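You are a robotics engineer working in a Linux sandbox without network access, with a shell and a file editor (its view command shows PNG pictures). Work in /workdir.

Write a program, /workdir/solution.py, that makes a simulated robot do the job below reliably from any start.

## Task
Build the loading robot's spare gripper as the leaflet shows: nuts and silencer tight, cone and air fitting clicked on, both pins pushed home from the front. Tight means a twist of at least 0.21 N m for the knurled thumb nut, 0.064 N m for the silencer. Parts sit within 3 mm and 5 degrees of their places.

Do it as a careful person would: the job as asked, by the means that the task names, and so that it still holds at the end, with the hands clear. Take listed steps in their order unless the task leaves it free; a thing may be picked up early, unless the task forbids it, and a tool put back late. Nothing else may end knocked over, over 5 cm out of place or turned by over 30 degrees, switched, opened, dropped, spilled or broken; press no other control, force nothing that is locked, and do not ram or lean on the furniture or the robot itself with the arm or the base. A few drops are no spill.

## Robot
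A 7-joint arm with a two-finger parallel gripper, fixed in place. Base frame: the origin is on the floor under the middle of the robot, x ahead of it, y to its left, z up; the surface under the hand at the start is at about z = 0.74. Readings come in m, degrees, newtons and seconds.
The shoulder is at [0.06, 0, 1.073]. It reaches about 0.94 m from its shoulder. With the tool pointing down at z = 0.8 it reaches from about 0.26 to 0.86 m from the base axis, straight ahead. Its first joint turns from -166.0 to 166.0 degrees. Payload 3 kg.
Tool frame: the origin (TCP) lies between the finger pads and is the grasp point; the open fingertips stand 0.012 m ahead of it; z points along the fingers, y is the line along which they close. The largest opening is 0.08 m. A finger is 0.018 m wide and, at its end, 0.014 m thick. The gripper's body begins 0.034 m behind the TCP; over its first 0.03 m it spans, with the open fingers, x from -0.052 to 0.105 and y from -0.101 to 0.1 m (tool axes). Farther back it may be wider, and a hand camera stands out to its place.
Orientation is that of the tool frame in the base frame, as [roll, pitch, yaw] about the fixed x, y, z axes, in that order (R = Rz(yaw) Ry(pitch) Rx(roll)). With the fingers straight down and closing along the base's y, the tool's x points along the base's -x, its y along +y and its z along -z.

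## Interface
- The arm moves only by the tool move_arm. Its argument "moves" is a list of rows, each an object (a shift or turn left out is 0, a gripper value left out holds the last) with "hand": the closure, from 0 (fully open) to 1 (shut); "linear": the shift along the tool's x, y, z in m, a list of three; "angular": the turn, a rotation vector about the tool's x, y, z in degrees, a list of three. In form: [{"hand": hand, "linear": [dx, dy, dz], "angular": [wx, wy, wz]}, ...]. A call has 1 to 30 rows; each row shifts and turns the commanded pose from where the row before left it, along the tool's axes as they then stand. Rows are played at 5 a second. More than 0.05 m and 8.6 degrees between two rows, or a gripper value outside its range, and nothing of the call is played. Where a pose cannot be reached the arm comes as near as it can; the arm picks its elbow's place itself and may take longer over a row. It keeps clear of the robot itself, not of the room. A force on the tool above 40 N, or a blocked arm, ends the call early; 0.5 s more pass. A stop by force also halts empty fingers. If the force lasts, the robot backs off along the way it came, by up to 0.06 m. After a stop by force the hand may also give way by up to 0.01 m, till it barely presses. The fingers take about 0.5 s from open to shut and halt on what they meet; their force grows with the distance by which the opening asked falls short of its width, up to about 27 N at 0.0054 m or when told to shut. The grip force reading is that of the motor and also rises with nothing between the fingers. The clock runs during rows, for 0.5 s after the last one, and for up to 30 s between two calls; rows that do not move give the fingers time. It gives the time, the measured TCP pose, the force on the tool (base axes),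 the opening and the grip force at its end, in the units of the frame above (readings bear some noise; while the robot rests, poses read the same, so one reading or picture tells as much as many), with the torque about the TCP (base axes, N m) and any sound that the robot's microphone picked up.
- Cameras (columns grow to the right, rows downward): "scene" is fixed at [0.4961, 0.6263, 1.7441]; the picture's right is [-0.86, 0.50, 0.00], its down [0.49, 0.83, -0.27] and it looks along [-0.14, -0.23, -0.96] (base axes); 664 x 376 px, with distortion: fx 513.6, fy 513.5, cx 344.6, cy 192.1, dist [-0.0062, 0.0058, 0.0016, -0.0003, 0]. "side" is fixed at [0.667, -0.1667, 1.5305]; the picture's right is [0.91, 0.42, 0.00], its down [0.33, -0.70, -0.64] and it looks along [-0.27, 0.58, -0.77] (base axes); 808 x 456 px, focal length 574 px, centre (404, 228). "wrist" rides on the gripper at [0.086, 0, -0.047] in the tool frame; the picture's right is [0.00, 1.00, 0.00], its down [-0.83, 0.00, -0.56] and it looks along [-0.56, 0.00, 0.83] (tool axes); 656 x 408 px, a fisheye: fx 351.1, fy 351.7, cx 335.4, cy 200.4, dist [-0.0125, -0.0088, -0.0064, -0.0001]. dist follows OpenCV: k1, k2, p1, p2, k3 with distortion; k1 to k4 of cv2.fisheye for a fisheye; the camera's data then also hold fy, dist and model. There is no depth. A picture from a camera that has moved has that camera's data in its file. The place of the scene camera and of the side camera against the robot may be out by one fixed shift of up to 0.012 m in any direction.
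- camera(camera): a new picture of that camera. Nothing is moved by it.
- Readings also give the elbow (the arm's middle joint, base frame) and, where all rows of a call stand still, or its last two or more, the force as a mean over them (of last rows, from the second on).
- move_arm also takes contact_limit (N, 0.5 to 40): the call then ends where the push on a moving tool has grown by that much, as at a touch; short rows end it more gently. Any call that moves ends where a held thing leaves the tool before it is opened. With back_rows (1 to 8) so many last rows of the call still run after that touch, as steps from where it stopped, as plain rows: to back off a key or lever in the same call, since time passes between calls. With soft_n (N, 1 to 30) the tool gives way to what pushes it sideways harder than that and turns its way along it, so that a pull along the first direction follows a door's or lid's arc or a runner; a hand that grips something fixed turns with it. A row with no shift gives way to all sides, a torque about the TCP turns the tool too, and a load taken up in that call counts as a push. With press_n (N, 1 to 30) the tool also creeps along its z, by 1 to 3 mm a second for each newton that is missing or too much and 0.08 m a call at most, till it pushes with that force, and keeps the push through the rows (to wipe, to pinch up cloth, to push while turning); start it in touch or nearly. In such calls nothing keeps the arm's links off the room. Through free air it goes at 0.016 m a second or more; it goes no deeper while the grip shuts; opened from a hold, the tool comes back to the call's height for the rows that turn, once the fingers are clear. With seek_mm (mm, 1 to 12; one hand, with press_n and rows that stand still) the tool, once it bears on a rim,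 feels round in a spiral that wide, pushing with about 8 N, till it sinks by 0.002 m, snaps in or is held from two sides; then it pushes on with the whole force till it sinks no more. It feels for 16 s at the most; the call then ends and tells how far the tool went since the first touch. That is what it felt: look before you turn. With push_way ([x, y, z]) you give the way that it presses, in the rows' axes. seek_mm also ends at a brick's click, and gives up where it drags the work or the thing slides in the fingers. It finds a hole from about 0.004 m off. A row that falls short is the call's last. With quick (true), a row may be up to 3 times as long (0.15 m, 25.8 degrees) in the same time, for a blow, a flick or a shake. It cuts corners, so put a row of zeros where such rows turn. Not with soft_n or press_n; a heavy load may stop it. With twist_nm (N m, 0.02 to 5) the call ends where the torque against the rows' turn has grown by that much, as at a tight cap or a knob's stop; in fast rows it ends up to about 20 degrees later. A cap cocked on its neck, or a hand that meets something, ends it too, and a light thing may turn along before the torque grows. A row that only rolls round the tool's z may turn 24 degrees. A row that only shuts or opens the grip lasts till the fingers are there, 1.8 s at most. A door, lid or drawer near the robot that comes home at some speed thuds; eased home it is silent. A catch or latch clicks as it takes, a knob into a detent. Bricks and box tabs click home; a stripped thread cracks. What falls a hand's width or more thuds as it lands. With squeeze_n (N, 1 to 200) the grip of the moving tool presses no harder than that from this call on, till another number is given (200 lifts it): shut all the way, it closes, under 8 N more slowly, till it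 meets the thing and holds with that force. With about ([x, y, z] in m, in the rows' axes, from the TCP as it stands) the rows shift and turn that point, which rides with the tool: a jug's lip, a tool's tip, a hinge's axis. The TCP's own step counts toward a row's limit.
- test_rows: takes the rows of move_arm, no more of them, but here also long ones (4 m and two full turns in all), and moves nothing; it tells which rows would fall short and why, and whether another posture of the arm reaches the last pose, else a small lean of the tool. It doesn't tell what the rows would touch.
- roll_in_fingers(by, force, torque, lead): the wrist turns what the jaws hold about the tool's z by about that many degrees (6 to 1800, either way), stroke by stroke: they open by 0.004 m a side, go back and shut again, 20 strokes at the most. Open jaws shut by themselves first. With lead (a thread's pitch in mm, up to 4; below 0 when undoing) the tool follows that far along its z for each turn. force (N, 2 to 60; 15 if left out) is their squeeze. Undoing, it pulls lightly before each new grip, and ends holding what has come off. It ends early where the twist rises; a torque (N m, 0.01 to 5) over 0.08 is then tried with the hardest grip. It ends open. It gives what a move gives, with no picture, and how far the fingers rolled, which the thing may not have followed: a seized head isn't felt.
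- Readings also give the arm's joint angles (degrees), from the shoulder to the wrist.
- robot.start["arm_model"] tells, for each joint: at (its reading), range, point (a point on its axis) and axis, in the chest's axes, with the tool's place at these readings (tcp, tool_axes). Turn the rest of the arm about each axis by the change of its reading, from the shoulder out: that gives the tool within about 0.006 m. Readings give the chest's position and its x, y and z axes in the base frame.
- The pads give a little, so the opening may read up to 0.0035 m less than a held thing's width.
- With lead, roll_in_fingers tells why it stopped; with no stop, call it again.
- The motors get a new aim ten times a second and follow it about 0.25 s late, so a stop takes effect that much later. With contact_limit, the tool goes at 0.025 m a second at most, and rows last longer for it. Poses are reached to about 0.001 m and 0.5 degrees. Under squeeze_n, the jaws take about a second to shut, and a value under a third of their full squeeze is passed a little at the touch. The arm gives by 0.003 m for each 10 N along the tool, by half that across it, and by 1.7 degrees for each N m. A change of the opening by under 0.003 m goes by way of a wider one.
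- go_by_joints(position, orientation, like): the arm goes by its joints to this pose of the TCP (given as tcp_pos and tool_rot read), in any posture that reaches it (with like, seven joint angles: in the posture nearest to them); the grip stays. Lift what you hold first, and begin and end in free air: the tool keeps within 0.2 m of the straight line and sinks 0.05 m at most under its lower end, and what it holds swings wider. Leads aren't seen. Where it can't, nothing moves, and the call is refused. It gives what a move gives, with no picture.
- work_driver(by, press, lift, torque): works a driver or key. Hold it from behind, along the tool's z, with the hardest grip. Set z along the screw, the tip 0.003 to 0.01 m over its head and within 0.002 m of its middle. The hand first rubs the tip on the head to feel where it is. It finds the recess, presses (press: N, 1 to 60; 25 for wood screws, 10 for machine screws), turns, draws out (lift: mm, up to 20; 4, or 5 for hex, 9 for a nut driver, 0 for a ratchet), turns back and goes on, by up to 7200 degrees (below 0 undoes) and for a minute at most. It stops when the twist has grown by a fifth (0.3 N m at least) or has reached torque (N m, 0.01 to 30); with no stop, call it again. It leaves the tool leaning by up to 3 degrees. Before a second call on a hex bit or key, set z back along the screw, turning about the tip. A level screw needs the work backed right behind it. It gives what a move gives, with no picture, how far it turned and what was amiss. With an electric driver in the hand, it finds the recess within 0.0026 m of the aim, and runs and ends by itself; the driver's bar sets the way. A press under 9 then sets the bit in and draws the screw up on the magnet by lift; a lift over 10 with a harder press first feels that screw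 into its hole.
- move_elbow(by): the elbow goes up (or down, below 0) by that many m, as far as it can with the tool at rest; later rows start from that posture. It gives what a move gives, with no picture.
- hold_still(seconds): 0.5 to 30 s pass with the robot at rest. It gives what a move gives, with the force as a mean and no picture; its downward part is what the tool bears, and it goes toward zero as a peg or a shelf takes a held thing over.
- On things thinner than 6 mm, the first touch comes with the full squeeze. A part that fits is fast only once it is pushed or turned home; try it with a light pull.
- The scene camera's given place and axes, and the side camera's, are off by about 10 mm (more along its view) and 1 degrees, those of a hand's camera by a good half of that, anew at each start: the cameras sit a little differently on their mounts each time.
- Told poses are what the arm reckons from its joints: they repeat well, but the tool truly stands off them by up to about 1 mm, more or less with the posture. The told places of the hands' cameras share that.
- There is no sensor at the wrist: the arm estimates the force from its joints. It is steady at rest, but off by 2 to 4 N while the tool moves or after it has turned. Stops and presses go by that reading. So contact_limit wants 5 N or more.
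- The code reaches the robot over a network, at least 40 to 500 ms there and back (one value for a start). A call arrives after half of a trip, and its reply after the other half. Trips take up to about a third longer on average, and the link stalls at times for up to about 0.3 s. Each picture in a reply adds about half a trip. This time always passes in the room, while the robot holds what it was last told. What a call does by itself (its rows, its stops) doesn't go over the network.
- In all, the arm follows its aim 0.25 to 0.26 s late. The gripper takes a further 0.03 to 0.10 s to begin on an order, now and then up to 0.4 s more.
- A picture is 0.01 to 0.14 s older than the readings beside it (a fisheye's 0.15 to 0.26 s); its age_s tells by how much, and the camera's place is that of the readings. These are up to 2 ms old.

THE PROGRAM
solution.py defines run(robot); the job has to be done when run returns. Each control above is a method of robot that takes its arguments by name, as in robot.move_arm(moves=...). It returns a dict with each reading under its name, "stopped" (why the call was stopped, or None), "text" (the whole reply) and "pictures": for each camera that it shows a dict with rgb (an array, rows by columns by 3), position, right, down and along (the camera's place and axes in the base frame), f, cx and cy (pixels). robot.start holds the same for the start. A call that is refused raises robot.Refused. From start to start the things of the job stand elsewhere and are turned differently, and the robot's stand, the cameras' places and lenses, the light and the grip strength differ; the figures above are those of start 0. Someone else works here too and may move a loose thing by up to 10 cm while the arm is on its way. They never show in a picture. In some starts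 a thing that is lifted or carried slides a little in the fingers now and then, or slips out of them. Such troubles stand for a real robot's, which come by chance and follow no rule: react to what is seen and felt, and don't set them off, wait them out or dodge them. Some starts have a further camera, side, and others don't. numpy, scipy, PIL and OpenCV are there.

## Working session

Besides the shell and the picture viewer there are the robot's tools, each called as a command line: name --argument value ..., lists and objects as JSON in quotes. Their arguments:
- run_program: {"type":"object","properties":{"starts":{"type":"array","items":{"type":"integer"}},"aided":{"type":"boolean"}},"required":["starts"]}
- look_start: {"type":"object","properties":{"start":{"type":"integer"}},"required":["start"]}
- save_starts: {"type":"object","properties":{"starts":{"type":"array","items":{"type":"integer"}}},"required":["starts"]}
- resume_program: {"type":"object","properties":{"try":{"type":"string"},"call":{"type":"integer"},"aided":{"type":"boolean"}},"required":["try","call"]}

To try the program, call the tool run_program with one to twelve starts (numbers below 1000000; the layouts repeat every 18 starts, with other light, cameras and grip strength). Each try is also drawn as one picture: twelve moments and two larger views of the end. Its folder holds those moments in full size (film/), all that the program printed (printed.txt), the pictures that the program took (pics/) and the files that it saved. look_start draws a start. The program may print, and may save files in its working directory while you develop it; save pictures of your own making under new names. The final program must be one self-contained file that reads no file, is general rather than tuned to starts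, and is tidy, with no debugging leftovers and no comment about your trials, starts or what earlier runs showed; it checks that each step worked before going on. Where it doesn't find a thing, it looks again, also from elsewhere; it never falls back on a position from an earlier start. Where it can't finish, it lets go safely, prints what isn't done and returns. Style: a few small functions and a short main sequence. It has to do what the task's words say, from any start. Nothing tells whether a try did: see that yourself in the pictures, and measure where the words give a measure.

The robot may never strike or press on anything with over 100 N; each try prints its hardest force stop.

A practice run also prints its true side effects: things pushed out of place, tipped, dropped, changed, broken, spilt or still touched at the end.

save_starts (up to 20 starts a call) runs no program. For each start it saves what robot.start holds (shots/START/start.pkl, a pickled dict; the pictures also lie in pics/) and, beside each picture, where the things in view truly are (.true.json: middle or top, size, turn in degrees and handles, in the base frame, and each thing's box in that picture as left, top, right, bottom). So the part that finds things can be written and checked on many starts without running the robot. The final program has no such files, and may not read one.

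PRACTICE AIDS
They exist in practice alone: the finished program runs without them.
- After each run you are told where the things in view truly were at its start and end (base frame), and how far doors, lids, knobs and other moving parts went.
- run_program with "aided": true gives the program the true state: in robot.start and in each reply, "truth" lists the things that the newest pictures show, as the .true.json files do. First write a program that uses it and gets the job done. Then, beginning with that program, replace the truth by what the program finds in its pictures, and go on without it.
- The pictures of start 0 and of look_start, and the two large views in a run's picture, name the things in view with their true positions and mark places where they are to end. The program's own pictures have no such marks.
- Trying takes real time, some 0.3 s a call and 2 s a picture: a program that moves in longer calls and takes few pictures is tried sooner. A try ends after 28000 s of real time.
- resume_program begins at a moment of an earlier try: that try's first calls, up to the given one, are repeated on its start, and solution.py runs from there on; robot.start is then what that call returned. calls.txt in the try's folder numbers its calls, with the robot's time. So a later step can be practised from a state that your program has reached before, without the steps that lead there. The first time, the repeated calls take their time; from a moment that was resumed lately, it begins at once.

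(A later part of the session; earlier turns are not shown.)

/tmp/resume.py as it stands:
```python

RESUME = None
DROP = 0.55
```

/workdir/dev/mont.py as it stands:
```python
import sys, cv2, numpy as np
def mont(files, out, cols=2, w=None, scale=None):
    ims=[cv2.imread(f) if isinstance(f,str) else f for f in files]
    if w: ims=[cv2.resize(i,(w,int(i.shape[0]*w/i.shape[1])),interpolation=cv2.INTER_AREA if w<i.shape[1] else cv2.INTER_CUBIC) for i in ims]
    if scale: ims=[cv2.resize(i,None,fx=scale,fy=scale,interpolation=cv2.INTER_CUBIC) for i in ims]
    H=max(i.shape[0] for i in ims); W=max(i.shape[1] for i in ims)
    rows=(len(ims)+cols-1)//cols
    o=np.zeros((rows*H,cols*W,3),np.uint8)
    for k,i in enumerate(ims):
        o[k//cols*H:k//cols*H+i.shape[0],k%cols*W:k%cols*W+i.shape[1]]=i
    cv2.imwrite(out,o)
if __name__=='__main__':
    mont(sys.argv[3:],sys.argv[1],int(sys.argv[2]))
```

```bash
cd /workdir; cat src/i_*.py src/j_*.py
```

```text
# ---------------------------------------------------------------- the bench

# Where in the base's frame to look for what stands round it, and for the parts.
FIXTURES = {'stand': ((180, 350), (0, 150)), 'rack': ((140, 300), (-200, -50)), 'leaflet': ((-200, 200), (80, 340))}
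WORKPLACE = (-480, 460), (-270, 330)


def relief(points, cell=5.0, margin=25.0):
    """A function that gives the height of the highest of the points within margin of a place."""
    low = points[:, :2].min(0) - 2 * margin
    heights = np.zeros(((points[:, :2].max(0) + 2 * margin - low) / cell).astype(int), np.float32)
    np.maximum.at(heights, tuple(((points[:, :2] - low) / cell).astype(int).T), points[:, 2])
    heights = cv2.dilate(heights, cv2.getStructuringElement(cv2.MORPH_ELLIPSE, (int(2 * margin / cell) + 1,) * 2))
    return lambda at: heights[tuple(np.clip(((at[:, :2] - low) / cell).astype(int), 0, np.array(heights.shape) - 1).T)]


class Cell:
    """What is known of the bench: the base and what stands round it, the loose parts and the built ones."""

    def __init__(self, arm):
        rough = search_base(arm)
        views = circle_base(arm, rough)
        for pose in overview(rough):
            arm.travel(pose, rough[2, 3] + 200)
            views.append(arm.look())
        self.arm, (self.base, arm.mount) = arm, calibrate(views, rough)
        arm.mat = mat_colour([arm.view(view.picture, view.opening) for view in views], self.base)
        views = [arm.view(view.picture, view.opening) for view in views]
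        self.floor = self.base[2, 3] + BENCH
        self.built, self.loose, self.load, self.lost_at = [Thing('base', self.base)], [], None, None
        self.fixtures = [find_fixture(views[5:], kind, self.base, *where) for kind, where in FIXTURES.items()]
        self.asides, self.failed_grips, self.headroom = itertools.cycle((-100, 50, 100, -50, 0)), [], 12.0
        self.take_stock(views, *WORKPLACE)

    def missing(self):
        return Counter(KIT) - Counter(thing.kind for thing in self.built + self.loose)

    def take_stock(self, views, xs, ys, strict=None, strays=()):
        """Looks for the missing parts in a rectangle of the base's frame; of the strict kind, only clear ones count."""
        points = grid(self.base @ shift(z=BENCH), xs, ys, 3.0)
        found = resting_parts(views, self.missing(), points, self.built[:1] + self.fixtures)
        parts = choose([*found, *strays], self.missing(), self.built + self.loose)
        self.loose += [part for part in parts if part.kind != strict or part.score > 0.66]

    def room(self):
        """Points all through the room in which a part may have come to rest."""
        spots = grid(self.base @ shift(z=BENCH), *WORKPLACE, 3.5).reshape(-1, 3)
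        top = np.maximum(relief(self.obstacles(but=self.fixtures[-1]))(spots) - self.floor, 0) + 45
        return np.vstack([spots[top > z] + z * Z for z in np.arange(2, 250, 3.5)])

    def search(self, kind):
        """Looks round where a part was last lost; while one of a kind is missing, all over the bench and the base."""
        views = []
        if self.lost_at is not None:
            (x, y, _), self.lost_at = carry(inv(self.base), self.lost_at), None
            for dx, dy in ((-90, 20), (0, -130), (90, 20)):
                views.append(self.look_from(overlook(self.base, x + dx, min(y + dy, 30), -12)))
            self.take_stock(views, (x - 150, x + 150), (y - 150, y + 150), strict=kind)
        if self.missing()[kind]:
            views += [self.look_from(pose) for pose in overview(self.base, next(self.asides))]
            self.take_stock(views, *WORKPLACE, strict=kind)
        if self.missing()[kind]:
            views += [self.look_from(pose) for pose in all_round(self.base, next(self.asides) / 5)]
            strays = stray_parts(views, kind, self.room(), self.fixtures + self.built + self.loose)
            self.take_stock(views, *WORKPLACE, strays=strays)

    def forget(self, thing):
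        self.loose, self.lost_at = [other for other in self.loose if other is not thing], thing.middle

    def look(self):
        view = self.arm.look()
        view.blank_plate(self.base)
        return view

    def look_from(self, pose):
        """Takes a picture from a pose, and forgets the loose parts that have gone from their places."""
        self.arm.straighten(pose)
        self.go(pose)
        view = self.look()
        for thing in filter(view.lacks, self.loose):
            self.forget(thing)
        return view

    def obstacles(self, but=None):
        things = [thing for thing in self.fixtures + self.built + self.loose if thing is not but]
        return np.vstack([carry(thing.pose, thing.shape.skin) for thing in things])

    def lift_needed(self, T, height_at):
        """How far the hand at T must rise till it, its load and the forearm are clear over everything."""
        points = [carry(T, HAND_SKIN), carry(forearm_at(T), FOREARM_SKIN)]
        if self.load:
            points.append(carry(T @ self.load.held, self.load.shape.skin[::5]) - self.load.sag * Z)
        points = np.vstack(points)
        return self.headroom + max(np.maximum(height_at(points), self.floor) - points[:, 2])

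    def go(self, target):
        """Takes the hand over all that is in the way to the target, or to as near over it as is safely clear."""
        arm, height_at = self.arm, relief(self.obstacles())
        way = [frame(T[:3, :3], within(T[:3, 3], 310, np.inf)) for T in between(arm.pose, target, 30.0, 8.0)[:-1]]
        way = [arm.pose] + way + [target]
        needs = maximum_filter1d([T[2, 3] + self.lift_needed(T, height_at) for T in way], 3)
        if self.load is None:
            needs[:-1] = np.maximum(needs[:-1], self.floor + 135)
        heights = np.minimum(np.maximum.accumulate(needs), np.maximum.accumulate(needs[::-1])[::-1])
        way = [raised(T, z) for T, z in zip(way, heights)]
        done = arm.move(way[0], *way)
        self.check_load()
        if not done:
            passed = max(np.argmin([norm(gap(arm.pose, T)) for T in way]), 1)
            arm.move(*way[:passed][::-1])
            self.headroom = min(self.headroom + 12, 48)
            raise Trouble('the arm did not get to where it was sent')

    def check_load(self):
        if self.load and self.arm.opening < EMPTY:
            kind, self.load, self.lost_at = self.load.kind, None, self.arm.pose[:3, 3]
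            self.arm.grip(EMPTY + 1)
            raise Trouble(f'the {kind} slipped out of the fingers')

    def free_spots(self, thing):
        """A few places on the bench with room round them, not far from a thing."""
        spots = grid(self.base @ shift(z=BENCH), (-360, 380), (-200, 110), 15.0).reshape(-1, 3)
        room = cKDTree(self.obstacles(thing)[:, :2]).query(spots[:, :2])[0]
        awkward = np.maximum(abs(norm((spots - SHOULDER)[:, :2], axis=1) - 500) - 130, 0)
        merit = np.minimum(room, 85) - 0.05 * norm(spots - thing.middle, axis=1) - 0.3 * awkward
        for _ in range(4):
            yield spots[merit.argmax()]
            merit[norm(spots - spots[merit.argmax()], axis=1) < 90] = -np.inf


# ---------------------------------------------------------------- handling a part

class Load:
    """A part in the fingers; held is its pose in the tool's frame, and it may hang lower than that by sag."""

    def __init__(self, kind, held, width):
        self.kind, self.shape, self.held, self.width, self.sag = kind, SHAPES[kind], held, width, 12.0

    def hand_for(self, pose):
        return pose @ inv(self.held)


def ends_of(cell, step, thing):
    """The poses to which a thing may be brought for a step.

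    A silencer rests with its top lowest, and the hand cannot lean far enough to bring it quite upright at once.
    """
    askew = turn(*np.cross(thing.pose[2, :3], Z) * 7 * (thing.kind == 'silencer'))
    return [end @ askew for end in alike(step.kind, cell.base @ step.seat @ shift(z=step.short))]


def plan_for(cell, thing, ends, depth, grips=holds):
    """The cheapest plan that the arm can carry out and whose grip has not failed before, or None."""
    options = (plan for plan in plans(thing, ends, depth, cell.obstacles(thing), cell.floor, grips)
               if all(norm(gap(T, plan.hand)) > 14 for T in cell.failed_grips))
    for plan in itertools.islice(options, 6):
        last, height = plan.end @ inv(plan.held), cell.floor + 180
        over = raised(plan.hand, height)
        if cell.arm.reaches(over, plan.hand, over, raised(last, height), last):
            return plan


def moved_to(thing, spot, yaw):
    """The pose of a thing that is turned about the vertical and set on a spot of the bench."""
    pose = turn(z=yaw) @ shift(*-thing.middle) @ thing.pose
    return shift(*spot - Z * carry(pose, thing.shape.corners)[:, 2].min()) @ pose


def turned_on(thing, spot):
    return [moved_to(thing, spot, yaw) for yaw in range(0, 360, 30)]


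def likely_plan(cell, thing, step, but):
    """The cheapest plan for a step, without asking the arm; of endless cost if there is none."""
    options = plans(thing, ends_of(cell, step, thing), step.depth - step.short, cell.obstacles(but), cell.floor)
    return next(options, Plan(np.inf, hand_at(thing.middle, bearing(thing.middle)), *[None] * 4))


def better_poses(cell, thing, step):
    """Sets of poses on the bench from which a part can be taken for its step; if it is top down, level ones."""
    upright, level = rests(thing.kind)[0], min(rests(thing.kind), key=lambda pose: abs(pose[2, 2]))
    top_down = thing.pose[2, 2] < -0.5
    for spot, rest in itertools.product(cell.free_spots(thing), [level] if top_down else [thing.pose, upright]):
        poses = turned_on(Thing(thing.kind, rest), spot)
        costs = np.array([likely_plan(cell, Thing(thing.kind, pose), step, thing).cost for pose in poses])
        if top_down or np.isfinite(costs).any():
            best = itertools.compress(poses, costs <= costs.min() + 2)
            yield [end for pose in best for end in alike(thing.kind, pose)]


def detour(cell, thing, step):
    """A plan to set a part down in a better pose, or else in a freer place, as low as the fingers allow."""
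    freer = [turned_on(thing, spot) for spot in cell.free_spots(thing)]
    for grips, choices in ((holds, better_poses(cell, thing, step)), (pinches, freer)):
        for ends in choices if plan_for(cell, thing, shift(z=10) @ np.vstack(freer), 0, grips) else ():
            for over in (1, 5, 10):
                plan = plan_for(cell, thing, shift(z=over) @ ends, 0, grips)
                if plan:
                    return plan
    cell.failed_grips.clear()
    raise Trouble(f'the fingers cannot get at the {thing.kind}')


def look_closely(cell, thing, hand, least):
    """Looks at a loose part from over where the hand is to take it and updates its pose; False if it seems gone."""
    view = cell.look_from(hand_at(within(hand[:3, 3], 310, 765) + 55 * Z, yaw_of(hand)))
    view = view.among(cell.loose + cell.built, thing.middle)
    fits = [at_rest([view], guess, cell.floor) for guess in (thing, closer([view], thing, 6))]
    seen = max(fits, key=lambda fitted: fitted.score)
    thing.pose, moved = seen.pose, norm(seen.middle - thing.middle)
    return seen.score > (least if moved < 2.5 else max(least, 0.55))


def locate(cell, step):
    """The loose part that is easiest to take for a step, freshly looked at. In doubt, it is searched for anew."""
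    for _ in range(4):
        older = list(cell.loose)
        cell.search(step.kind)
        options = [(likely_plan(cell, thing, step, thing), thing) for thing in cell.loose if thing.kind == step.kind]
        if options:
            plan, thing = min(options, key=lambda option: option[0].cost)
            if not look_closely(cell, thing, plan.hand, 0.6 if thing in older else 0.35):
                cell.forget(thing)
            if cell.lost_at is None:
                return thing
    raise Trouble(f'the {step.kind} is not to be found')


def approach(cell, thing, plan):
    """Brings the open fingers down round a part, which from then on is no longer sure to be where it was."""
    arm, over = cell.arm, shift(*25 * way_out(thing.pose @ inv(plan.held))) @ plan.hand
    if abs(gap(arm.pose, over)[3:]).max() > 3 or norm((arm.pose - over)[:2, 3]) > 6:
        cell.go(over)
    cell.forget(thing)
    arm.grip(plan.width + SLACK)
    arm.move(raised(over, arm.pose[2, 3]))
    if arm.feel(over, plan.hand, step=5):
        arm.settle(plan.hand)
    elif arm.pose[2, 3] - plan.hand[2, 3] < 4:
        arm.move(shift(z=2) @ arm.pose)
    else:
        raise Trouble(f'the fingers met something over the {thing.kind}')


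def grasp(cell, thing, plan):
    """Takes hold of a part. A mere pinch is gentle, and may turn the part till it is narrower."""
    arm, (squeeze, least) = cell.arm, (12, EMPTY) if plan.grips is pinches else (200, plan.width - 4)
    cell.failed_grips.append(plan.hand)
    approach(cell, thing, plan)
    for _ in range(2):
        off = gap(arm.pose, plan.hand) * [1, 0, 1, 0, 1, 0]
        if arm.grip(0, squeeze) and arm.move(arm.pose, rest=2) and least < arm.opening < plan.width + 1.8:
            cell.load, cell.lost_at = Load(thing.kind, nudge(off) @ plan.held, plan.width), None
            cell.failed_grips.clear()
            return
        arm.grip(plan.width + SLACK)
        arm.move(shift(z=1.5) @ arm.pose)
    raise Trouble(f'the fingers did not close on the {thing.kind}')


def slid(view, hand, load):
    """Fits of a load that may have slid or tipped a little in the fingers."""
    axis = (hand @ load.held)[:3, 2]
    slides = [by * axis for by in (0, -5, 5, -10, 10, -15, -20)] + [-by * Z for by in (5, 10) if axis[2] < 0.9]
    for slide, pitch in itertools.product(slides, (0, -8, 8)):
        guess = Thing(load.kind, shift(*slide) @ hand @ turn(y=pitch) @ load.held)
        seen = refined([view], guess, hand, [1.5, 0.2, 2, 0.3, 4, 0.3], by_colour=0.25)
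        yield Thing(load.kind, seen.pose, seen.score - 0.004 * (norm(slide) + abs(pitch)) - 0.04 * slide.any())


def swung(view, hand, load):
    """Fits of a load that its weight may have swung far down between the fingers."""
    mass = carry(load.held, load.shape.mass)
    for pitch, x, z in itertools.product(range(-90, 91, 10), (-4, 0, 4), (-4, 0, 4, 9)):
        if carry(turn(y=pitch), mass)[2] > mass[2] + 3:
            guess = Thing(load.kind, hand @ shift(x, 0, z) @ turn(y=pitch) @ load.held)
            seen = refined([view], guess, hand, [2, 0.5, 2, 2, 5, 2], by_colour=0.25)
            yield Thing(load.kind, seen.pose, seen.score - 0.12)


def regard(cell):
    """Looks how the load sits in the fingers now; False if it cannot be made out."""
    view, hand, load = cell.look(), cell.arm.pose, cell.load
    best = max(slid(view, hand, load), key=lambda thing: thing.score)
    if best.score < 0.6:
        best = max([best, *swung(view, hand, load)], key=lambda thing: thing.score)
    if best.score > 0.33:
        load.held = inv(hand) @ best.pose
    else:
        load.sag = max(norm(carry(load.held, load.shape.corners), axis=1))
    return best.score > 0.42


def has_swung(cell, pose):
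    """Whether the load has swung well out of the turn of a pose."""
    return norm(gap(cell.arm.pose @ cell.load.held, pose)[3:]) > 12


def bring(cell, pose):
    """Lifts the load out of where it stands and carries it to over a pose."""
    cell.arm.move(shift(z=20) @ cell.arm.pose, step=10)
    cell.check_load()
    cell.go(cell.load.hand_for(pose))


def release(cell, way):
    """Opens the fingers and draws them off the load along a way."""
    arm, load = cell.arm, cell.load
    arm.grip(load.width + (6 if load.kind == 'nut' else SLACK))
    cell.load, clear = None, shift(*way * 28) @ arm.pose
    if not arm.move(clear, step=10):
        arm.move(clear, step=10)


def set_down(cell, pose):
    """Puts the load on the bench in a pose, or as it hangs if it has swung. What may roll is searched for anew."""
    arm, load = cell.arm, cell.load
    bring(cell, shift(z=20) @ pose)
    regard(cell)
    if has_swung(cell, pose):
        pose = moved_to(Thing(load.kind, arm.pose @ load.held), np.r_[pose[:2, 3], cell.floor + 1], 0)
    arm.move(raised(load.hand_for(pose), arm.pose[2, 3]))
    if not arm.feel(load.hand_for(pose), step=4):
        arm.move(shift(z=1.5) @ arm.pose)
    cell.check_load()
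    release(cell, Z)
    cell.loose.append(Thing(load.kind, pose))
    if load.kind not in FLAT_SIDED:
        cell.forget(cell.loose[-1])


def put_aside(cell):
    """Sets the load down on a free spot, as it stands or else with the fingers straight down."""
    load, now = cell.load, cell.arm.pose
    for hand, over in itertools.product((now, hand_at(now[:3, 3], 0)), (1, 5, 10, 20)):
        thing = Thing(load.kind, hand @ load.held)
        ends = [end for spot in cell.free_spots(thing) for end in turned_on(thing, spot + over * Z)]
        cost, end = best_end(load.held, load.width, ends, 0, cell.obstacles(), cell.floor)
        if cost < 30:
            return set_down(cell, end)
    raise Trouble(f'there is no room to put the {load.kind} down')


def fetch(cell, step):
    """Takes up the part for a step, by way of another place if need be. Returns the pose that it is to get to."""
    for _ in range(5):
        thing = locate(cell, step)
        plan = plan_for(cell, thing, ends_of(cell, step, thing), step.depth - step.short)
        if plan:
            grasp(cell, thing, plan)
            return plan.end @ shift(z=-step.short)
        plan = detour(cell, thing, step)
        grasp(cell, thing, plan)
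        set_down(cell, plan.end)
    raise Trouble(f'the {step.kind} cannot be turned upright')
```

```bash
cd /workdir; cat src/k_*.py; cat dev/mk.sh dev/build.sh; cat dev/trace.py
```

```text
# ---------------------------------------------------------------- fitting a part

def way_left(cell, seat):
    """How far the load still is from its seat."""
    cell.check_load()
    return (inv(seat) @ cell.arm.pose @ cell.load.held)[2, 3]


def push_home(cell, step, seat):
    """Pushes the load on toward its seat, feeling round where it bears on a rim; False if it stays stuck."""
    arm = cell.arm
    for _ in range(3):
        if way_left(cell, seat) > step.short - 2:
            arm.feel(shift(*seat[:3, 2] * (step.short - 3 - way_left(cell, seat))) @ arm.pose)
        if way_left(cell, seat) < step.snug:
            return True
        arm.press(-seat[:3, 2], 10, seek_mm=3)
    return way_left(cell, seat) < step.snug + 1


def aim(cell, step, seat):
    """Looks at the load over its seat and, if it has swung, leans the hand to suit. Returns the seat, maybe turned."""
    load, ends = cell.load, alike(step.kind, cell.base @ step.seat @ shift(z=step.short))
    for _ in range(3):
        if not regard(cell):
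            break
        if not has_swung(cell, seat):
            return seat
        end = best_end(load.held, load.width, ends, step.depth - step.short, cell.obstacles(), cell.floor)[1]
        if end is None:
            break
        seat = end @ shift(z=-step.short)
        cell.go(load.hand_for(seat @ shift(z=step.depth + 8)))
    raise Trouble(f'the {step.kind} has swung too far in the fingers')


def insert(cell, step, seat):
    """Carries the load to the mouth of its place and puts it in. Returns the seat, as it is turned."""
    arm, load, out = cell.arm, cell.load, shift(z=step.depth + 8)
    bring(cell, seat @ out)
    for _ in range(3):
        seat = aim(cell, step, seat)
        hand = load.hand_for(seat @ out)
        arm.move(raised(hand, arm.pose[2, 3]), hand, step=15)
        arm.settle(hand)
        if push_home(cell, step, seat):
            return seat
        arm.move(shift(*seat[:3, 2] * (step.depth + 8 - way_left(cell, seat))) @ arm.pose, step=8)
    if step.kind == 'pad':  # its two ends look alike, so it may be the wrong way up
        load.held = load.held @ shift(*load.shape.middle) @ turn(x=180) @ shift(*-load.shape.middle)
    raise Trouble(f'the {step.kind} does not go into its place')


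def click(cell, seat):
    """Presses the load in; False if it neither clicks nor holds."""
    cell.arm.press(-seat[:3, 2], 15)
    if 'snap' not in cell.arm.sounds:
        cell.arm.press(-seat[:3, 2], 24)
    return 'snap' in cell.arm.sounds or cell.arm.resists_pull()


def swing(cell, step):
    """The hand's pose on a seated screw part from which it has the most room to turn clockwise, and by how much."""
    seat, width = cell.base @ step.seat, GRIPS[step.kind][0][1]
    point, obstacles = carry(seat, [0, 0, THREADS[step.kind].height]), near(cell.obstacles(), seat)
    hands = [hand_at(point, bearing(point) + 45 + roll) for roll in range(135, -136, -5)]
    runs = itertools.groupby(hands, lambda T: crowding(T, width, obstacles, cell.floor) < 7)
    best = max((list(run) for free, run in runs if free), key=len, default=[])
    if len(best) < 6:
        raise Trouble(f'there is no room to turn the {step.kind}')
    return best[0], 5 * (len(best) - 1)


def start_thread(cell, step, angle):
    """Turns the load into its thread under a light push, and tries with a light pull whether it has caught."""
    arm = cell.arm
    for _ in range(3):
        start, axis = arm.pose, shift(*(arm.pose @ cell.load.held)[:3, 3])
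        arm.press(-Z, 5, axis @ turn(z=-angle) @ inv(axis) @ start)
        if arm.resists_pull():
            return
        arm.move(shift(z=4) @ start)
        cell.check_load()
        arm.press(-Z, 10, seek_mm=3)
    arm.move(shift(z=step.depth + 5) @ arm.pose, step=8)
    raise Trouble(f'the thread of the {step.kind} does not catch')


def stroke(cell, thread, first, angle, **limit):
    """Takes a new grip on a screw part with the hand at first, and turns it on. Returns how far the hand turned."""
    arm = cell.arm
    arm.grip(cell.load.width + 6)
    arm.roll(wrist_roll(arm.pose) - wrist_roll(first))
    arm.move(first)
    if not arm.grip(0, thread.squeeze):
        arm.grip(0, thread.squeeze)
    cell.check_load()
    arm.roll(angle, **limit)
    return wrist_roll(first) - wrist_roll(arm.pose)


def screw(cell, step, seat):
    """Screws the load down till the fingers slip on it; False if they then do not feel the twist twice."""
    thread, (first, angle) = THREADS[step.kind], swing(cell, step)
    left = step.short if way_left(cell, seat) > step.short - 2 else max(way_left(cell, seat), 0) + 0.5
    start_thread(cell, step, min(angle, wrist_roll(cell.arm.pose) - wrist_roll(first) + angle))
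    while left > -0.8 * PITCH:
        left -= PITCH * max(stroke(cell, thread, shift(z=max(left, 0)) @ first, angle), 10) / 360
    stops = (int(stroke(cell, thread, first, angle, twist_nm=thread.twist) < angle - 5) for _ in range(6))
    return 2 in itertools.accumulate(stops)


def fasten(cell, step, seat):
    """Makes the inserted load fast in the way that it needs; False if that is still to do."""
    if step.kind in THREADS:
        return lean(cell.arm.pose) < 8 and screw(cell, step, seat)
    if step.kind in CLICKING:
        return click(cell, seat)
    if step.kind != 'spring':
        cell.arm.press(-seat[:3, 2], 13)
    return True


def inspect(cell, step, aside):
    """Looks at a step's place from the front, or from aside of that.

    Returns how far the part stands off its seat, or None if it is not there. The spring is only looked for.
    """
    seat, sunk = cell.base @ step.seat, step.kind == 'spring'
    top = carry(seat, [0, 0, SHAPES[step.kind].corners[:, 2].max() - 10])
    view = cell.look_from(looking_at(top, 140, heading(cell.base[:3, 1]) + aside, 0 if sunk else 20))
    view = view.among(cell.built, top)
    seen = [refined([view], Thing(step.kind, seat @ shift(z=by)), seat, [0.7, 0.7, 2, 0.7, 0.7, 0.7], (4, 2.5, 1.5))
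            for by in np.arange(0, step.depth + 3, 4.0)]
    best = max(seen, key=lambda thing: thing.score + 0.08 * (thing is seen[0]))
    if best.score > 0.35:
        return 0 if sunk else (inv(seat) @ best.pose)[2, 3]


def take_hold(cell, step, proud):
    """Grips a part that stands in its place but is not home yet, and pushes it on. Returns its seat."""
    thing = Thing(step.kind, cell.base @ step.seat @ shift(z=proud))
    plan = plan_for(cell, thing, ends_of(cell, step, thing), 0)
    if plan is None:
        raise Trouble(f'the fingers cannot get at the {step.kind} in its place')
    if step.kind in THREADS:
        hand = shift(z=proud) @ swing(cell, step)[0]
        plan = plan._replace(hand=hand, held=inv(hand) @ thing.pose)
    grasp(cell, thing, plan)
    push_home(cell, step, cell.base @ step.seat)
    return cell.base @ step.seat


def let_go(cell, step):
    """Leaves the load, if there is one, in its place if it has got there, and else on the bench."""
    cell.check_load()
    if cell.load:
        seat = cell.base @ step.seat
        *aside, left = (inv(seat) @ cell.arm.pose @ cell.load.held)[:3, 3]
        if norm(aside) < 10 and left < step.depth:
            release(cell, seat[:3, 2])
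        else:
            put_aside(cell)


def knocked_off(cell):
    """How many of the parts that were last put on, and only rest there, have gone; they no longer count as built."""
    for count, step in enumerate(STEPS[:len(cell.built) - 1][::-1]):
        last = cell.built.pop()
        if step.kind in FASTENED or any(inspect(cell, step, aside) is not None for aside in (-25, 25, 0)):
            cell.built.append(last)
            return count


def put_in(cell, step):
    """Fetches the part for a step and inserts it. Returns its seat."""
    seat = fetch(cell, step)
    if step.kind in THREADS and lean(cell.load.hand_for(seat)) < 8:
        seat = seat @ turn(z=wrist_roll(swing(cell, step)[0]) - wrist_roll(cell.load.hand_for(seat)))
    return insert(cell, step, seat)


def build(cell, step):
    """Does one step of the leaflet, over again till it is seen to have worked or an earlier one is seen undone."""
    cell.arm.sounds, fast = '', step.kind not in FASTENED
    for attempt in range(10):
        try:
            let_go(cell, step)
            proud = inspect(cell, step, (-25, 0, 25)[attempt % 3]) if attempt else None
            if fast and proud is not None and proud < (1.5 if step.kind in THREADS else 2.3):
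                cell.built.append(Thing(step.kind, cell.base @ step.seat))
                return
            if attempt and proud is None and knocked_off(cell):
                return
            fast = fasten(cell, step, put_in(cell, step) if proud is None else take_hold(cell, step, proud))
        except (Trouble, cell.arm.robot.Refused) as trouble:
            print(f'Trying again: {trouble}.')
    let_go(cell, step)
    raise Trouble(f'the {step.kind} is not in its place')


def withdraw(arm):
    """Takes the hand clear; what it may still hold is first lowered till it bears."""
    if arm.holds:
        arm.feel(shift(z=BENCH_GUESS - arm.pose[2, 3]) @ arm.pose, step=4)
    arm.grip(arm.opening + SLACK)
    arm.move(raised(arm.pose, BENCH_GUESS + 300))


def run(robot):
    arm, to_do = Arm(robot), STEPS
    try:
        cell = Cell(arm)
        for _ in range(2 * len(STEPS)):
            if to_do:
                build(cell, to_do[0])
                to_do = STEPS[len(cell.built) - 1:]
    except (Trouble, robot.Refused) as trouble:
        print(f'Stopped: {trouble}.')
    print(f'Not fitted: {", ".join(step.kind for step in to_do)}.' if to_do else 'The gripper is built.')
    withdraw(arm)
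#!/bin/bash
# mk.sh [run call nsteps] : traced dev build
cd /workdir; python3 - "$@" <<'P'
import sys,pickle
a=sys.argv[1:]
if a:
    st=pickle.load(open(f'runs/{a[0]}/states.pkl','rb'))[int(a[1]),'build']; st.pop('truth')
    open('/tmp/resume.py','w').write(f'\nRESUME = ({pickle.dumps(st)!r}, {a[1]}, {a[2]})\n')
else: open('/tmp/resume.py','w').write('\nRESUME = None\n')
P
echo "DROP = ${DROP:-0}" >> /tmp/resume.py
dev/build.sh /tmp/resume.py dev/trace.py
#!/bin/bash
# build.sh [extra dev files...]
cd /workdir; cat src/[a-y]_*.py "$@" > solution.py; python3 -c "import ast;ast.parse(open('solution.py').read())"


# ======== dev tracing (not part of the final program)
import pickle as _pk, time as _tm, traceback as _tb
_K = {'seal collar': 'collar', 'cylinder barrel': 'barrel', 'piston': 'piston', 'return spring': 'spring', 'gripper head': 'head', 'rod bush': 'bush',
      'gripper jaw': 'jaw', 'lock pin': 'pin', 'jaw pad': 'pad', 'drive cone': 'cone', 'knurled thumb nut': 'nut', 'air fitting': 'fitting'}
np.set_printoptions(suppress=True, precision=1, linewidth=200)
class _Rec:
    def __init__(s, r):
        s.r = r; s.start = r.start; s.Refused = r.Refused; s.k = RESUME[1] if RESUME else 0; s.last = r.start; s.truth = r.start.get('truth'); s.log = open('log.txt', 'w'); s.tr = open('trace.txt', 'w'); s.pic = 0; s.states = {}; s.seen = {}
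    def __getattr__(s, name):
        def f(**kw):
            o = getattr(s.r, name)(**kw); s.k += 1
            if 'tcp_pos' in o: s.last = o
            if name == 'camera':
                s.truth = o.get('truth'); s.pic = s.k
                for n in {t['name'] for t in s.truth or []}:
                    s.seen = {q: t for q, t in s.seen.items() if q[0] != n or len([1 for t in s.truth if t['name'] == n]) < KIT.get(_K.get(n), 1)}
                    for t in s.truth:
                        if t['name'] == n: s.seen[n, tuple(np.round(t['centre'], 2))] = t
            lines = [l for l in o['text'].split('\n') if not l.startswith(('chest', 'elbow', 'joints allow', 'truth'))]
            s.log.write(f"#{s.k} {name} n={len(kw.get('moves', []))} { {k: v for k, v in kw.items() if k != 'moves'} } " + ' | '.join(lines)[:900] + '\n'); s.log.flush()
            if name != 'camera' and ('leant' in o['text'] or 'passed its limit' in o['text'] or 'blocked' in o['text'] or 'left the tool' in o['text'] or 'heard' in o['text'] or 'seek_mm' in kw or 'short: row' in o['text'] or 'fell short' in o['text'] or 'out of reach' in o['text']):
                _say('    !', [l[:150] for l in lines if not l.startswith(('t:', 'tcp', 'tool', 'wrist', 'grip', 'joint', 'mean', 'stops so', 'hardest'))])
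            return o
        return f
def _say(*a): print(f'#{_R.k} {_R.last.get("t", 0):.0f}s', *a, file=_R.tr, flush=True)
def _true(thing):
    L = [t for t in _R.truth or [] if _K.get(t['name']) == thing.kind]
    if not L: return ''
    t = min(L, key=lambda t: norm(np.array(t['centre']) * 1000 - thing.middle))
    return f"err {(thing.middle - np.array(t['centre']) * 1000) @ _C.base[:3, :3]} tilt {t.get('tilt')}"
def _keep(tag, **kw):
    c = _C
    _R.states[_R.k, tag] = dict(base=c.base, mount=c.arm.mount, mat=c.arm.mat, opening=c.arm.opening, pic=_R.pic, pose=c.arm.pose, load=c.load and (c.load.kind, c.load.held, c.load.width), truth=_R.truth,
        **{n: [(t.kind, t.pose) for t in getattr(c, n)] for n in ('built', 'loose', 'fixtures')}, **kw)
    _pk.dump(_R.states, open('states.pkl', 'wb'))
_seen = []
def _wrap(name, before=None, after=None, owner=None):
    g = getattr(owner, name) if owner else globals()[name]
    def f(*a, **k):
        ctx = before(*a, **k) if before else None
        t0 = _tm.process_time(); r = g(*a, **k)
        if after: after(r, ctx, *a, **k)
        return r
    setattr(owner, name, f) if owner else globals().__setitem__(name, f)
def _setc(c, *a):
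    global _C; _C = c
def _loc(t): return f'{t.kind}{carry(inv(_C.base), t.middle).round().astype(int).tolist()}' + ('' if t.pose[2, 2] > .97 else f'z{t.pose[2, 2]:.1f}') + f' {t.score:.2f}'
_wrap('refined', after=lambda r, c, *a, **k: _seen.append(r))
_wrap('__init__', _setc, lambda r, c, cell, arm: _say('base', gap(np.eye(4), cell.base), 'mount', gap(np.eye(4), arm.mount)), Cell)
_wrap('take_stock', lambda c, *a, **k: len(c.loose), lambda r, n, c, v, *a, **k: _say('  stock', len(v), [_loc(t) + ' ' + _true(t) for t in c.loose[n:] if k or t.pose[2, 2] < .97 or t.score < .55], 'missing', dict(c.missing()), _where(c.missing())), Cell)
_wrap('look', None, lambda v, _, a: setattr(v, 'k', _R.k), Arm)
def _where(kinds): return [(_K[n], carry(inv(_C.base), np.array(t['centre']) * 1000).round().astype(int).tolist(), t.get('tilt')) for (n, i), t in _R.seen.items() if _K.get(n) in kinds]
def _strays(v, kind, *a):
    _C.thorough = getattr(_C, 'thorough', 0) + 1
    if _C.thorough > 3 and DROP: raise _GiveUp()
    _keep('stray', views=[(w.k, w.opening) for w in v], kind=kind, seen=dict(_R.seen)); t0 = _tm.process_time()
    L = sorted(_stray(v, kind, *a), key=lambda t: -t.score); _say('  strays', round(_tm.process_time() - t0), 's', [_loc(t) for t in L[:3]]); return L
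_stray, stray_parts = stray_parts, _strays
class _GiveUp(Exception): pass
_skipped, _inspect = [], inspect
def inspect(c, s, a): return 0 if any(s is q for q in _skipped) else _inspect(c, s, a)
_go, _build = Cell.go, build
def _dropping_go(c, target):
    if c.load and c.drop:
        c.drop = False; arm = c.arm
        def play(rows, **o):
            del arm.play; rows = [dict(r) for r in rows][:30]; k = int(_rng.integers(int(.3 * len(rows)), len(rows)))
            rows[k]['hand'] = 1 - (c.load.width + 7) / 80; arm.play(rows[:k + 3] + [{}] * 3); arm.grip(0); _say('  DROP row', k, 'of', len(rows), carry(inv(c.base), arm.pose[:3, 3]).round()); return False
        arm.play = play
    _go(c, target)
def _dropping_build(c, step):
    c.drop, c.thorough = _rng.random() < DROP * (.6 if step.kind in ('fitting', 'silencer', 'collar', 'barrel', 'head', 'pin') else 1.7 if step.kind == 'pad' else 1), 0
    c.pinch = c.drop and _rng.random() < .35
    try: _build(c, step)
    except (Trouble, _GiveUp) as e:
        _say('  FAILED', step.kind, e)
        if not DROP or step.kind in ('collar', 'barrel', 'piston', 'head', 'jaw'): raise Trouble('gave up')
        c.built.append(Thing(step.kind, c.base @ step.seat)); _skipped.append(step)
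Cell.go, build = _dropping_go, _dropping_build
_plan_for = plan_for
def plan_for(c, t, e, d, g=holds):
    if g is pinches: c.pinch = False
    return None if c.pinch and not c.drop and t.pose[2, 2] < .97 else _plan_for(c, t, e, d, g)
_wrap('knocked_off', None, lambda r, _, c: r and _say('  KNOCKED', r))
_wrap('build', lambda c, s: (_say(s.kind.upper(), 'cpu', round(_tm.process_time())), _keep('build')))
_wrap('plan_for', None, lambda p, _, c, t, e, d, g=holds: _say('  plan', g.__name__, _loc(t), p and f'c{p.cost:.1f} lean {lean(p.hand):.0f}/{lean(p.end @ inv(p.held)):.0f} roll {wrist_roll(p.hand):.0f}/{wrist_roll(p.end @ inv(p.held)):.0f} w{p.width} at {inv(p.held)[:3, 3]}'))
_wrap('look_closely', lambda c, t, h, l: t.pose, lambda r, p, c, t, h, l: (_say('  look', r, [round(float(s.score), 2) for s in _seen[-2:]], 'moved', gap(p, t.pose), _true(t)), _keep('look', before=(t.kind, p), after=t.pose)))
_wrap('grasp', None, lambda r, _, c, t, p: _say('  grasp w', round(c.arm.opening, 1), 'off', gap(p.hand, c.arm.pose), 'F', c.arm.force, 'g', _R.last['grip_force']))
_wrap('regard', lambda c: (_seen.clear(), c.load.held)[1], lambda r, h, c: (_say('  regard', r, len(_seen), gap(np.eye(4), c.load.held @ inv(h)), round(float(_seen[0].score), 2), round(float(max(s.score for s in _seen)), 2), _true(Thing(c.load.kind, c.arm.pose @ c.load.held))), _keep('regard', before=h)))
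_wrap('way_left', None, lambda r, _, c, seat: _lefts.append(round(float(r), 1)) if not _lefts or abs(_lefts[-1] - r) > .15 else 0)
_lefts = []
_wrap('push_home', lambda *a: _lefts.clear(), lambda r, _, c, s, seat: _say('  push', r, _lefts, 'at', (inv(seat) @ c.arm.pose @ c.load.held)[:3, 3], 'F', c.arm.force, 'J', np.round(c.arm.joints).astype(int).tolist()))
_wrap('start_thread', None, lambda r, _, c, s, a: _say('  thread caught', round(a), 'left', round(way_left(c, c.base @ s.seat), 1)))
_rolls = []
_wrap('roll', lambda a, *x, **k: wrist_roll(a.pose), lambda r, w, a, *x, **k: k and _rolls.append(f'{w - wrist_roll(a.pose):.0f}{"" if r else "!"}'), Arm)
_wrap('forget', lambda c, t: _tb.extract_stack()[-3].name != 'approach' and _say('  FORGET', _loc(t), _true(t)), None, Cell)
_wrap('swing', None, lambda r, _, c, s: _rolls.append(f'[{wrist_roll(r[0]):.0f}/{r[1]}]'))
_wrap('straighten', lambda a, t: list(a.joints), lambda r, j, a, t: abs(j[2]) > 22 and _say('  straighten', np.round(j).astype(int).tolist(), '>', np.round(a.joints).astype(int).tolist()), Arm)
_wrap('fasten', lambda *a: _rolls.clear(), lambda r, _, c, s, seat: _say('  fasten', r, ' '.join(_rolls), 'left', round(way_left(c, seat), 1) if c.load else None, 'F', c.arm.force))
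_wrap('inspect', lambda *a: _seen.clear(), lambda r, _, c, s, a: (_say('  inspect', r if r is None else round(r, 1), [(round(float((inv(c.base @ s.seat) @ t.pose)[2, 3]), 1), round(float(t.score), 2)) for t in _seen[:1] + sorted(_seen[1:], key=lambda t: -t.score)[:2]], _true(Thing(s.kind, c.base @ s.seat))), _keep('inspect', step=STEPS.index(s) if 0 else [i for i, q in enumerate(STEPS) if q is s][0])))
_wrap('set_down', lambda c, p: _say('  set down at', carry(inv(c.base), p[:3, 3])))
_print = print
def print(*a, **k):
    if 'file' not in k: _say('>>', *a)
    _print(*a, **k)
_run = run
def run(robot):
    global _R, STEPS, _rng; _R = _Rec(robot); _rng = np.random.default_rng(int(robot.start['pictures']['wrist']['rgb'].sum()))
    if RESUME:
        st = _pk.loads(RESUME[0])
        def init(c, arm):
            _setc(c); c.arm, c.base, arm.mount, arm.mat = arm, st['base'], st['mount'], st['mat']; c.floor = c.base[2, 3] + BENCH; c.load = None; c.lost_at = None; c.asides = itertools.cycle((-100, 50, 100, -50)); c.failed_grips = []; c.headroom = 12
            for n in ('built', 'loose', 'fixtures'): setattr(c, n, [Thing(*t) for t in st[n]])
        Cell.__init__ = init; STEPS = STEPS[len(st['built']) - 1:][:RESUME[2]]
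    try: _run(_R)
    except Exception: _tb.print_exc(); _say(_tb.format_exc())
```

```bash
cd /workdir; cat /tmp/t71.py; echo ----; cat /tmp/f2.py; echo ----; cat /tmp/f1.py; echo ---; cat dev/tools.py | head -80; ls runs | tail -14
```

```text
exec(open('/workdir/dev/tools.py').read())
def cell_of(st):
    c=Cell.__new__(Cell); c.base=st['base']; c.floor=c.base[2,3]+BENCH
    c.built,c.loose,c.fixtures=[things(st[n]) for n in ('built','loose','fixtures')]; return c
if __name__=='__main__':
  for s,k in ((199,1228),(200,362),(202,80),(203,788),(206,194),(206,1362),(207,568),(207,801),(209,717),(204,344),(205,572),(202,888)):
    st=states(f'016_start{s}')[k,'look']; c=cell_of(st)
    t=min((t for t in c.loose if t.kind==st['before'][0]),key=lambda t:norm(t.pose-st['after'])); out=[]
    ends=[moved_to(t,next(c.free_spots(t))+5*Z,y) for y in range(0,360,30)]
    for g in (holds,pinches):
        t0=time.time(); p=next(plans(t,ends,0,c.obstacles(t),c.floor,g),None)
        out.append(f'{time.time()-t0:.0f}s '+(f'c{p.cost:.0f} lean{lean(p.hand):.0f} w{p.width:.0f} ang{np.degrees(np.arccos(abs(p.held[1,2]))):.0f} tip{fingertip_height(p.hand,p.width)-c.floor:.0f}' if p else '-'))
    print(s,k,t.kind,round(norm((t.middle-SHOULDER)[:2])),out)
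----
import sys,re
for a in sys.argv[2:]:
    s,k=a.split('#'); n=14
    if ':' in k: k,n=k.split(':'); n=int(n)
    L=open(f'runs/{sys.argv[1]}_start{s}/trace.txt').read().split('\n')
    i=[j for j,l in enumerate(L) if re.match(rf'#{k} \d+s [A-Z]+ cpu',l)][0]; print('==',s); prev=None; c=0
    for l in L[i:]:
        if l is not L[i] and re.match(r'#\d+ \d+s [A-Z]+ cpu',l): break
        body=l.split(' ',2)[2] if l else ''
        if 'straighten' in l or body==prev or 'grasp w' in l and 0: continue
        prev=body; print(re.sub(r' +',' ',l)[:200]); c+=1
        if c>=n: break
----
import sys,re,glob
for d in sorted(glob.glob(f'runs/{sys.argv[1]}_start*')):
    L=open(d+'/trace.txt').read().split('\n'); blocks=[]
    for l in L:
        if re.match(r'#\d+ \d+s [A-Z]+ cpu',l): blocks.append([l])
        elif blocks: blocks[-1].append(l)
    out=[]
    for b in blocks:
        kind=b[0].split()[2].lower(); t=' '.join(b)
        n=t.count('Trying again'); drop='DROP' in t; fail='FAILED' in t
        if drop or fail or n: out.append(f"{kind}{b[0].split()[0]}{'D' if drop else ''}{n}{'-FAIL' if fail else ''}")
    print(d[-3:],' '.join(out))
---
import glob,pickle,sys,time,json,os
sys.path.insert(0,'/workdir/dev')
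for _f in sorted(glob.glob('/workdir/src/[a-z]_*.py')): exec(compile(open(_f).read(),_f,'exec'))
from mont import mont
np.set_printoptions(suppress=True,precision=2,linewidth=170)
def raw(run,k): return pickle.load(open(f'/workdir/runs/{run}/v{k:03d}.pkl','rb'))
def view(run,k,mount=np.eye(4),mat=np.array([120.,135,115])):
    d=raw(run,k); return View(d['pic'],d['o']['gripper_width']*1000,mount,mat)
def bgr(v): return v.picture['rgb'][...,::-1].astype('uint8').copy()
def overlay(v,items,scale=2,box=None):
    im=cv2.resize(bgr(v),None,fx=scale,fy=scale,interpolation=cv2.INTER_CUBIC); U=[]
    for s,T in items:
        idx,u,n=v.outline(s,inv(v.pose)@T); o=v.edges_of(s,inv(v.pose)@T)[1]; U.append(u)
        for p,oo in zip(u,o): cv2.circle(im,tuple(int(a) for a in (p+.5)*scale*16-8),12,(0,255,255) if oo else (255,0,255),-1,cv2.LINE_AA,4)
    if box:
        c=(U[0].min(0)+U[0].max(0))/2*scale; c=np.clip(c,box//2,np.array(im.shape[1::-1])-box//2).astype(int)
        im=im[c[1]-box//2:c[1]+box//2,c[0]-box//2:c[0]+box//2]
    return im
RUNS={s:f'011_start{s}' for s in (2,4,5,6,8,9,10,11,13,14,15,16)}
RUNS.update({s:f'005_start{s}' for s in (0,3,7,12)}); RUNS.update({1:'006_start1',17:'006_start17'})
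RUNS=dict(sorted(RUNS.items()))
def cal(s): return pickle.load(open(f'/workdir/runs/{RUNS[s]}/cal2.pkl','rb'))
def survey(s):
    base,mount,n=cal(s); V=[view(RUNS[s],k,mount) for k in range(n-14,n)]; mat=mat_colour(V,base); return base,mount,[View(v.picture,v.opening,mount,mat) for v in V]
KIND = {'seal collar': 'collar', 'cylinder barrel': 'barrel', 'piston': 'piston', 'return spring': 'spring', 'gripper head': 'head', 'rod bush': 'bush',
        'gripper jaw': 'jaw', 'lock pin': 'pin', 'jaw pad': 'pad', 'drive cone': 'cone', 'knurled thumb nut': 'nut', 'air fitting': 'fitting'}
def truth(s):
    L={}
    for f in glob.glob(f'/workdir/shots/{s}/pics/*.true.json'):
        for t in json.load(open(f))['things']: L[(t['name'],tuple(t['centre']))]=t
    return list(L.values())
def true_things(s,base):
    L=[]
    for t in truth(s):
        k=KIND[t['name']]; T=shift(*np.array(t['centre'])*1000)@turn(z=t['yaw'])
        if k=='pin': T=T@turn(x=90)
        L.append((k,T@shift(*-SHAPES[k].middle),t))
    return L
def states(run): return pickle.load(open(f'/workdir/runs/{run}/states.pkl','rb'))
def picview(run,st,k=None):
    k=k or st['pic']; calls=[int(l.split()[0][1:]) for l in open(f'/workdir/runs/{run}/log.txt') if l.split()[1]=='camera']
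    F=sorted(glob.glob(f'/workdir/runs/{run}/pics/*_wrist.png'),key=lambda f:int(os.path.basename(f).split('_')[0])); f=F[len(F)-len(calls)+calls.index(k)][:-4]
    j=json.load(open(f+'.json')); j['rgb']=cv2.imread(f+'.png')[...,::-1].copy()
    return View(j,st['opening'],st['mount'],st['mat'])
def things(L): return [Thing(*t) for t in L]
017_start3
017_start7
018_start212
018_start213
018_start214
018_start216
018_start219
018_start220
018_start222
018_start223
018_start225
018_start226
018_start228
018_start229
```

```bash
cd /workdir; python3 /tmp/f1.py 018 | cut -c1-220 | head -90
```

```text
212 piston#259D1-FAIL
213 silencer#57D1 barrel#237D4 piston#717D2-FAIL
214 silencer#52D1 spring#288D1 nut#549D1 bush#756D1 pin#978D1 pad#1072D1
216 barrel#201D1 nut#359D1 nut#537D2 cone#781D10-FAIL jaw#8631 jaw#960D1 pin#1071D1 pin#1118D1 pad#1168D1 pad#1250D9-FAIL
219 fitting#32D1 head#297D1 nut#502D1 cone#788D1 jaw#836D1 jaw#900D1 pin#949D1 pin#10290-FAIL pad#1175D1 pad#1234D1
220 fitting#34D1 silencer#1552 piston#417D1-FAIL
222 silencer#841 barrel#266D2 spring#372D1 head#455D1 nut#501D1 bush#836D10-FAIL cone#1881D1 jaw#19941 pad#2089D1 pad#2132D1
223 silencer#521 collar#183D3 nut#526D1 bush#725D1 cone#818D1 jaw#862D1 pin#967D1 pad#1037D1 pad#1115D2
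225 fitting#302 barrel#288D1 piston#332D1-FAIL
226 fitting#34D1 silencer#123D1 collar#327D1-FAIL
228 barrel#197D1 piston#243D1-FAIL
229 piston#254D1 nut#338D1 cone#701D1 jaw#750D1 jaw#790D1 pad#930D1 pad#976D10-FAIL
```

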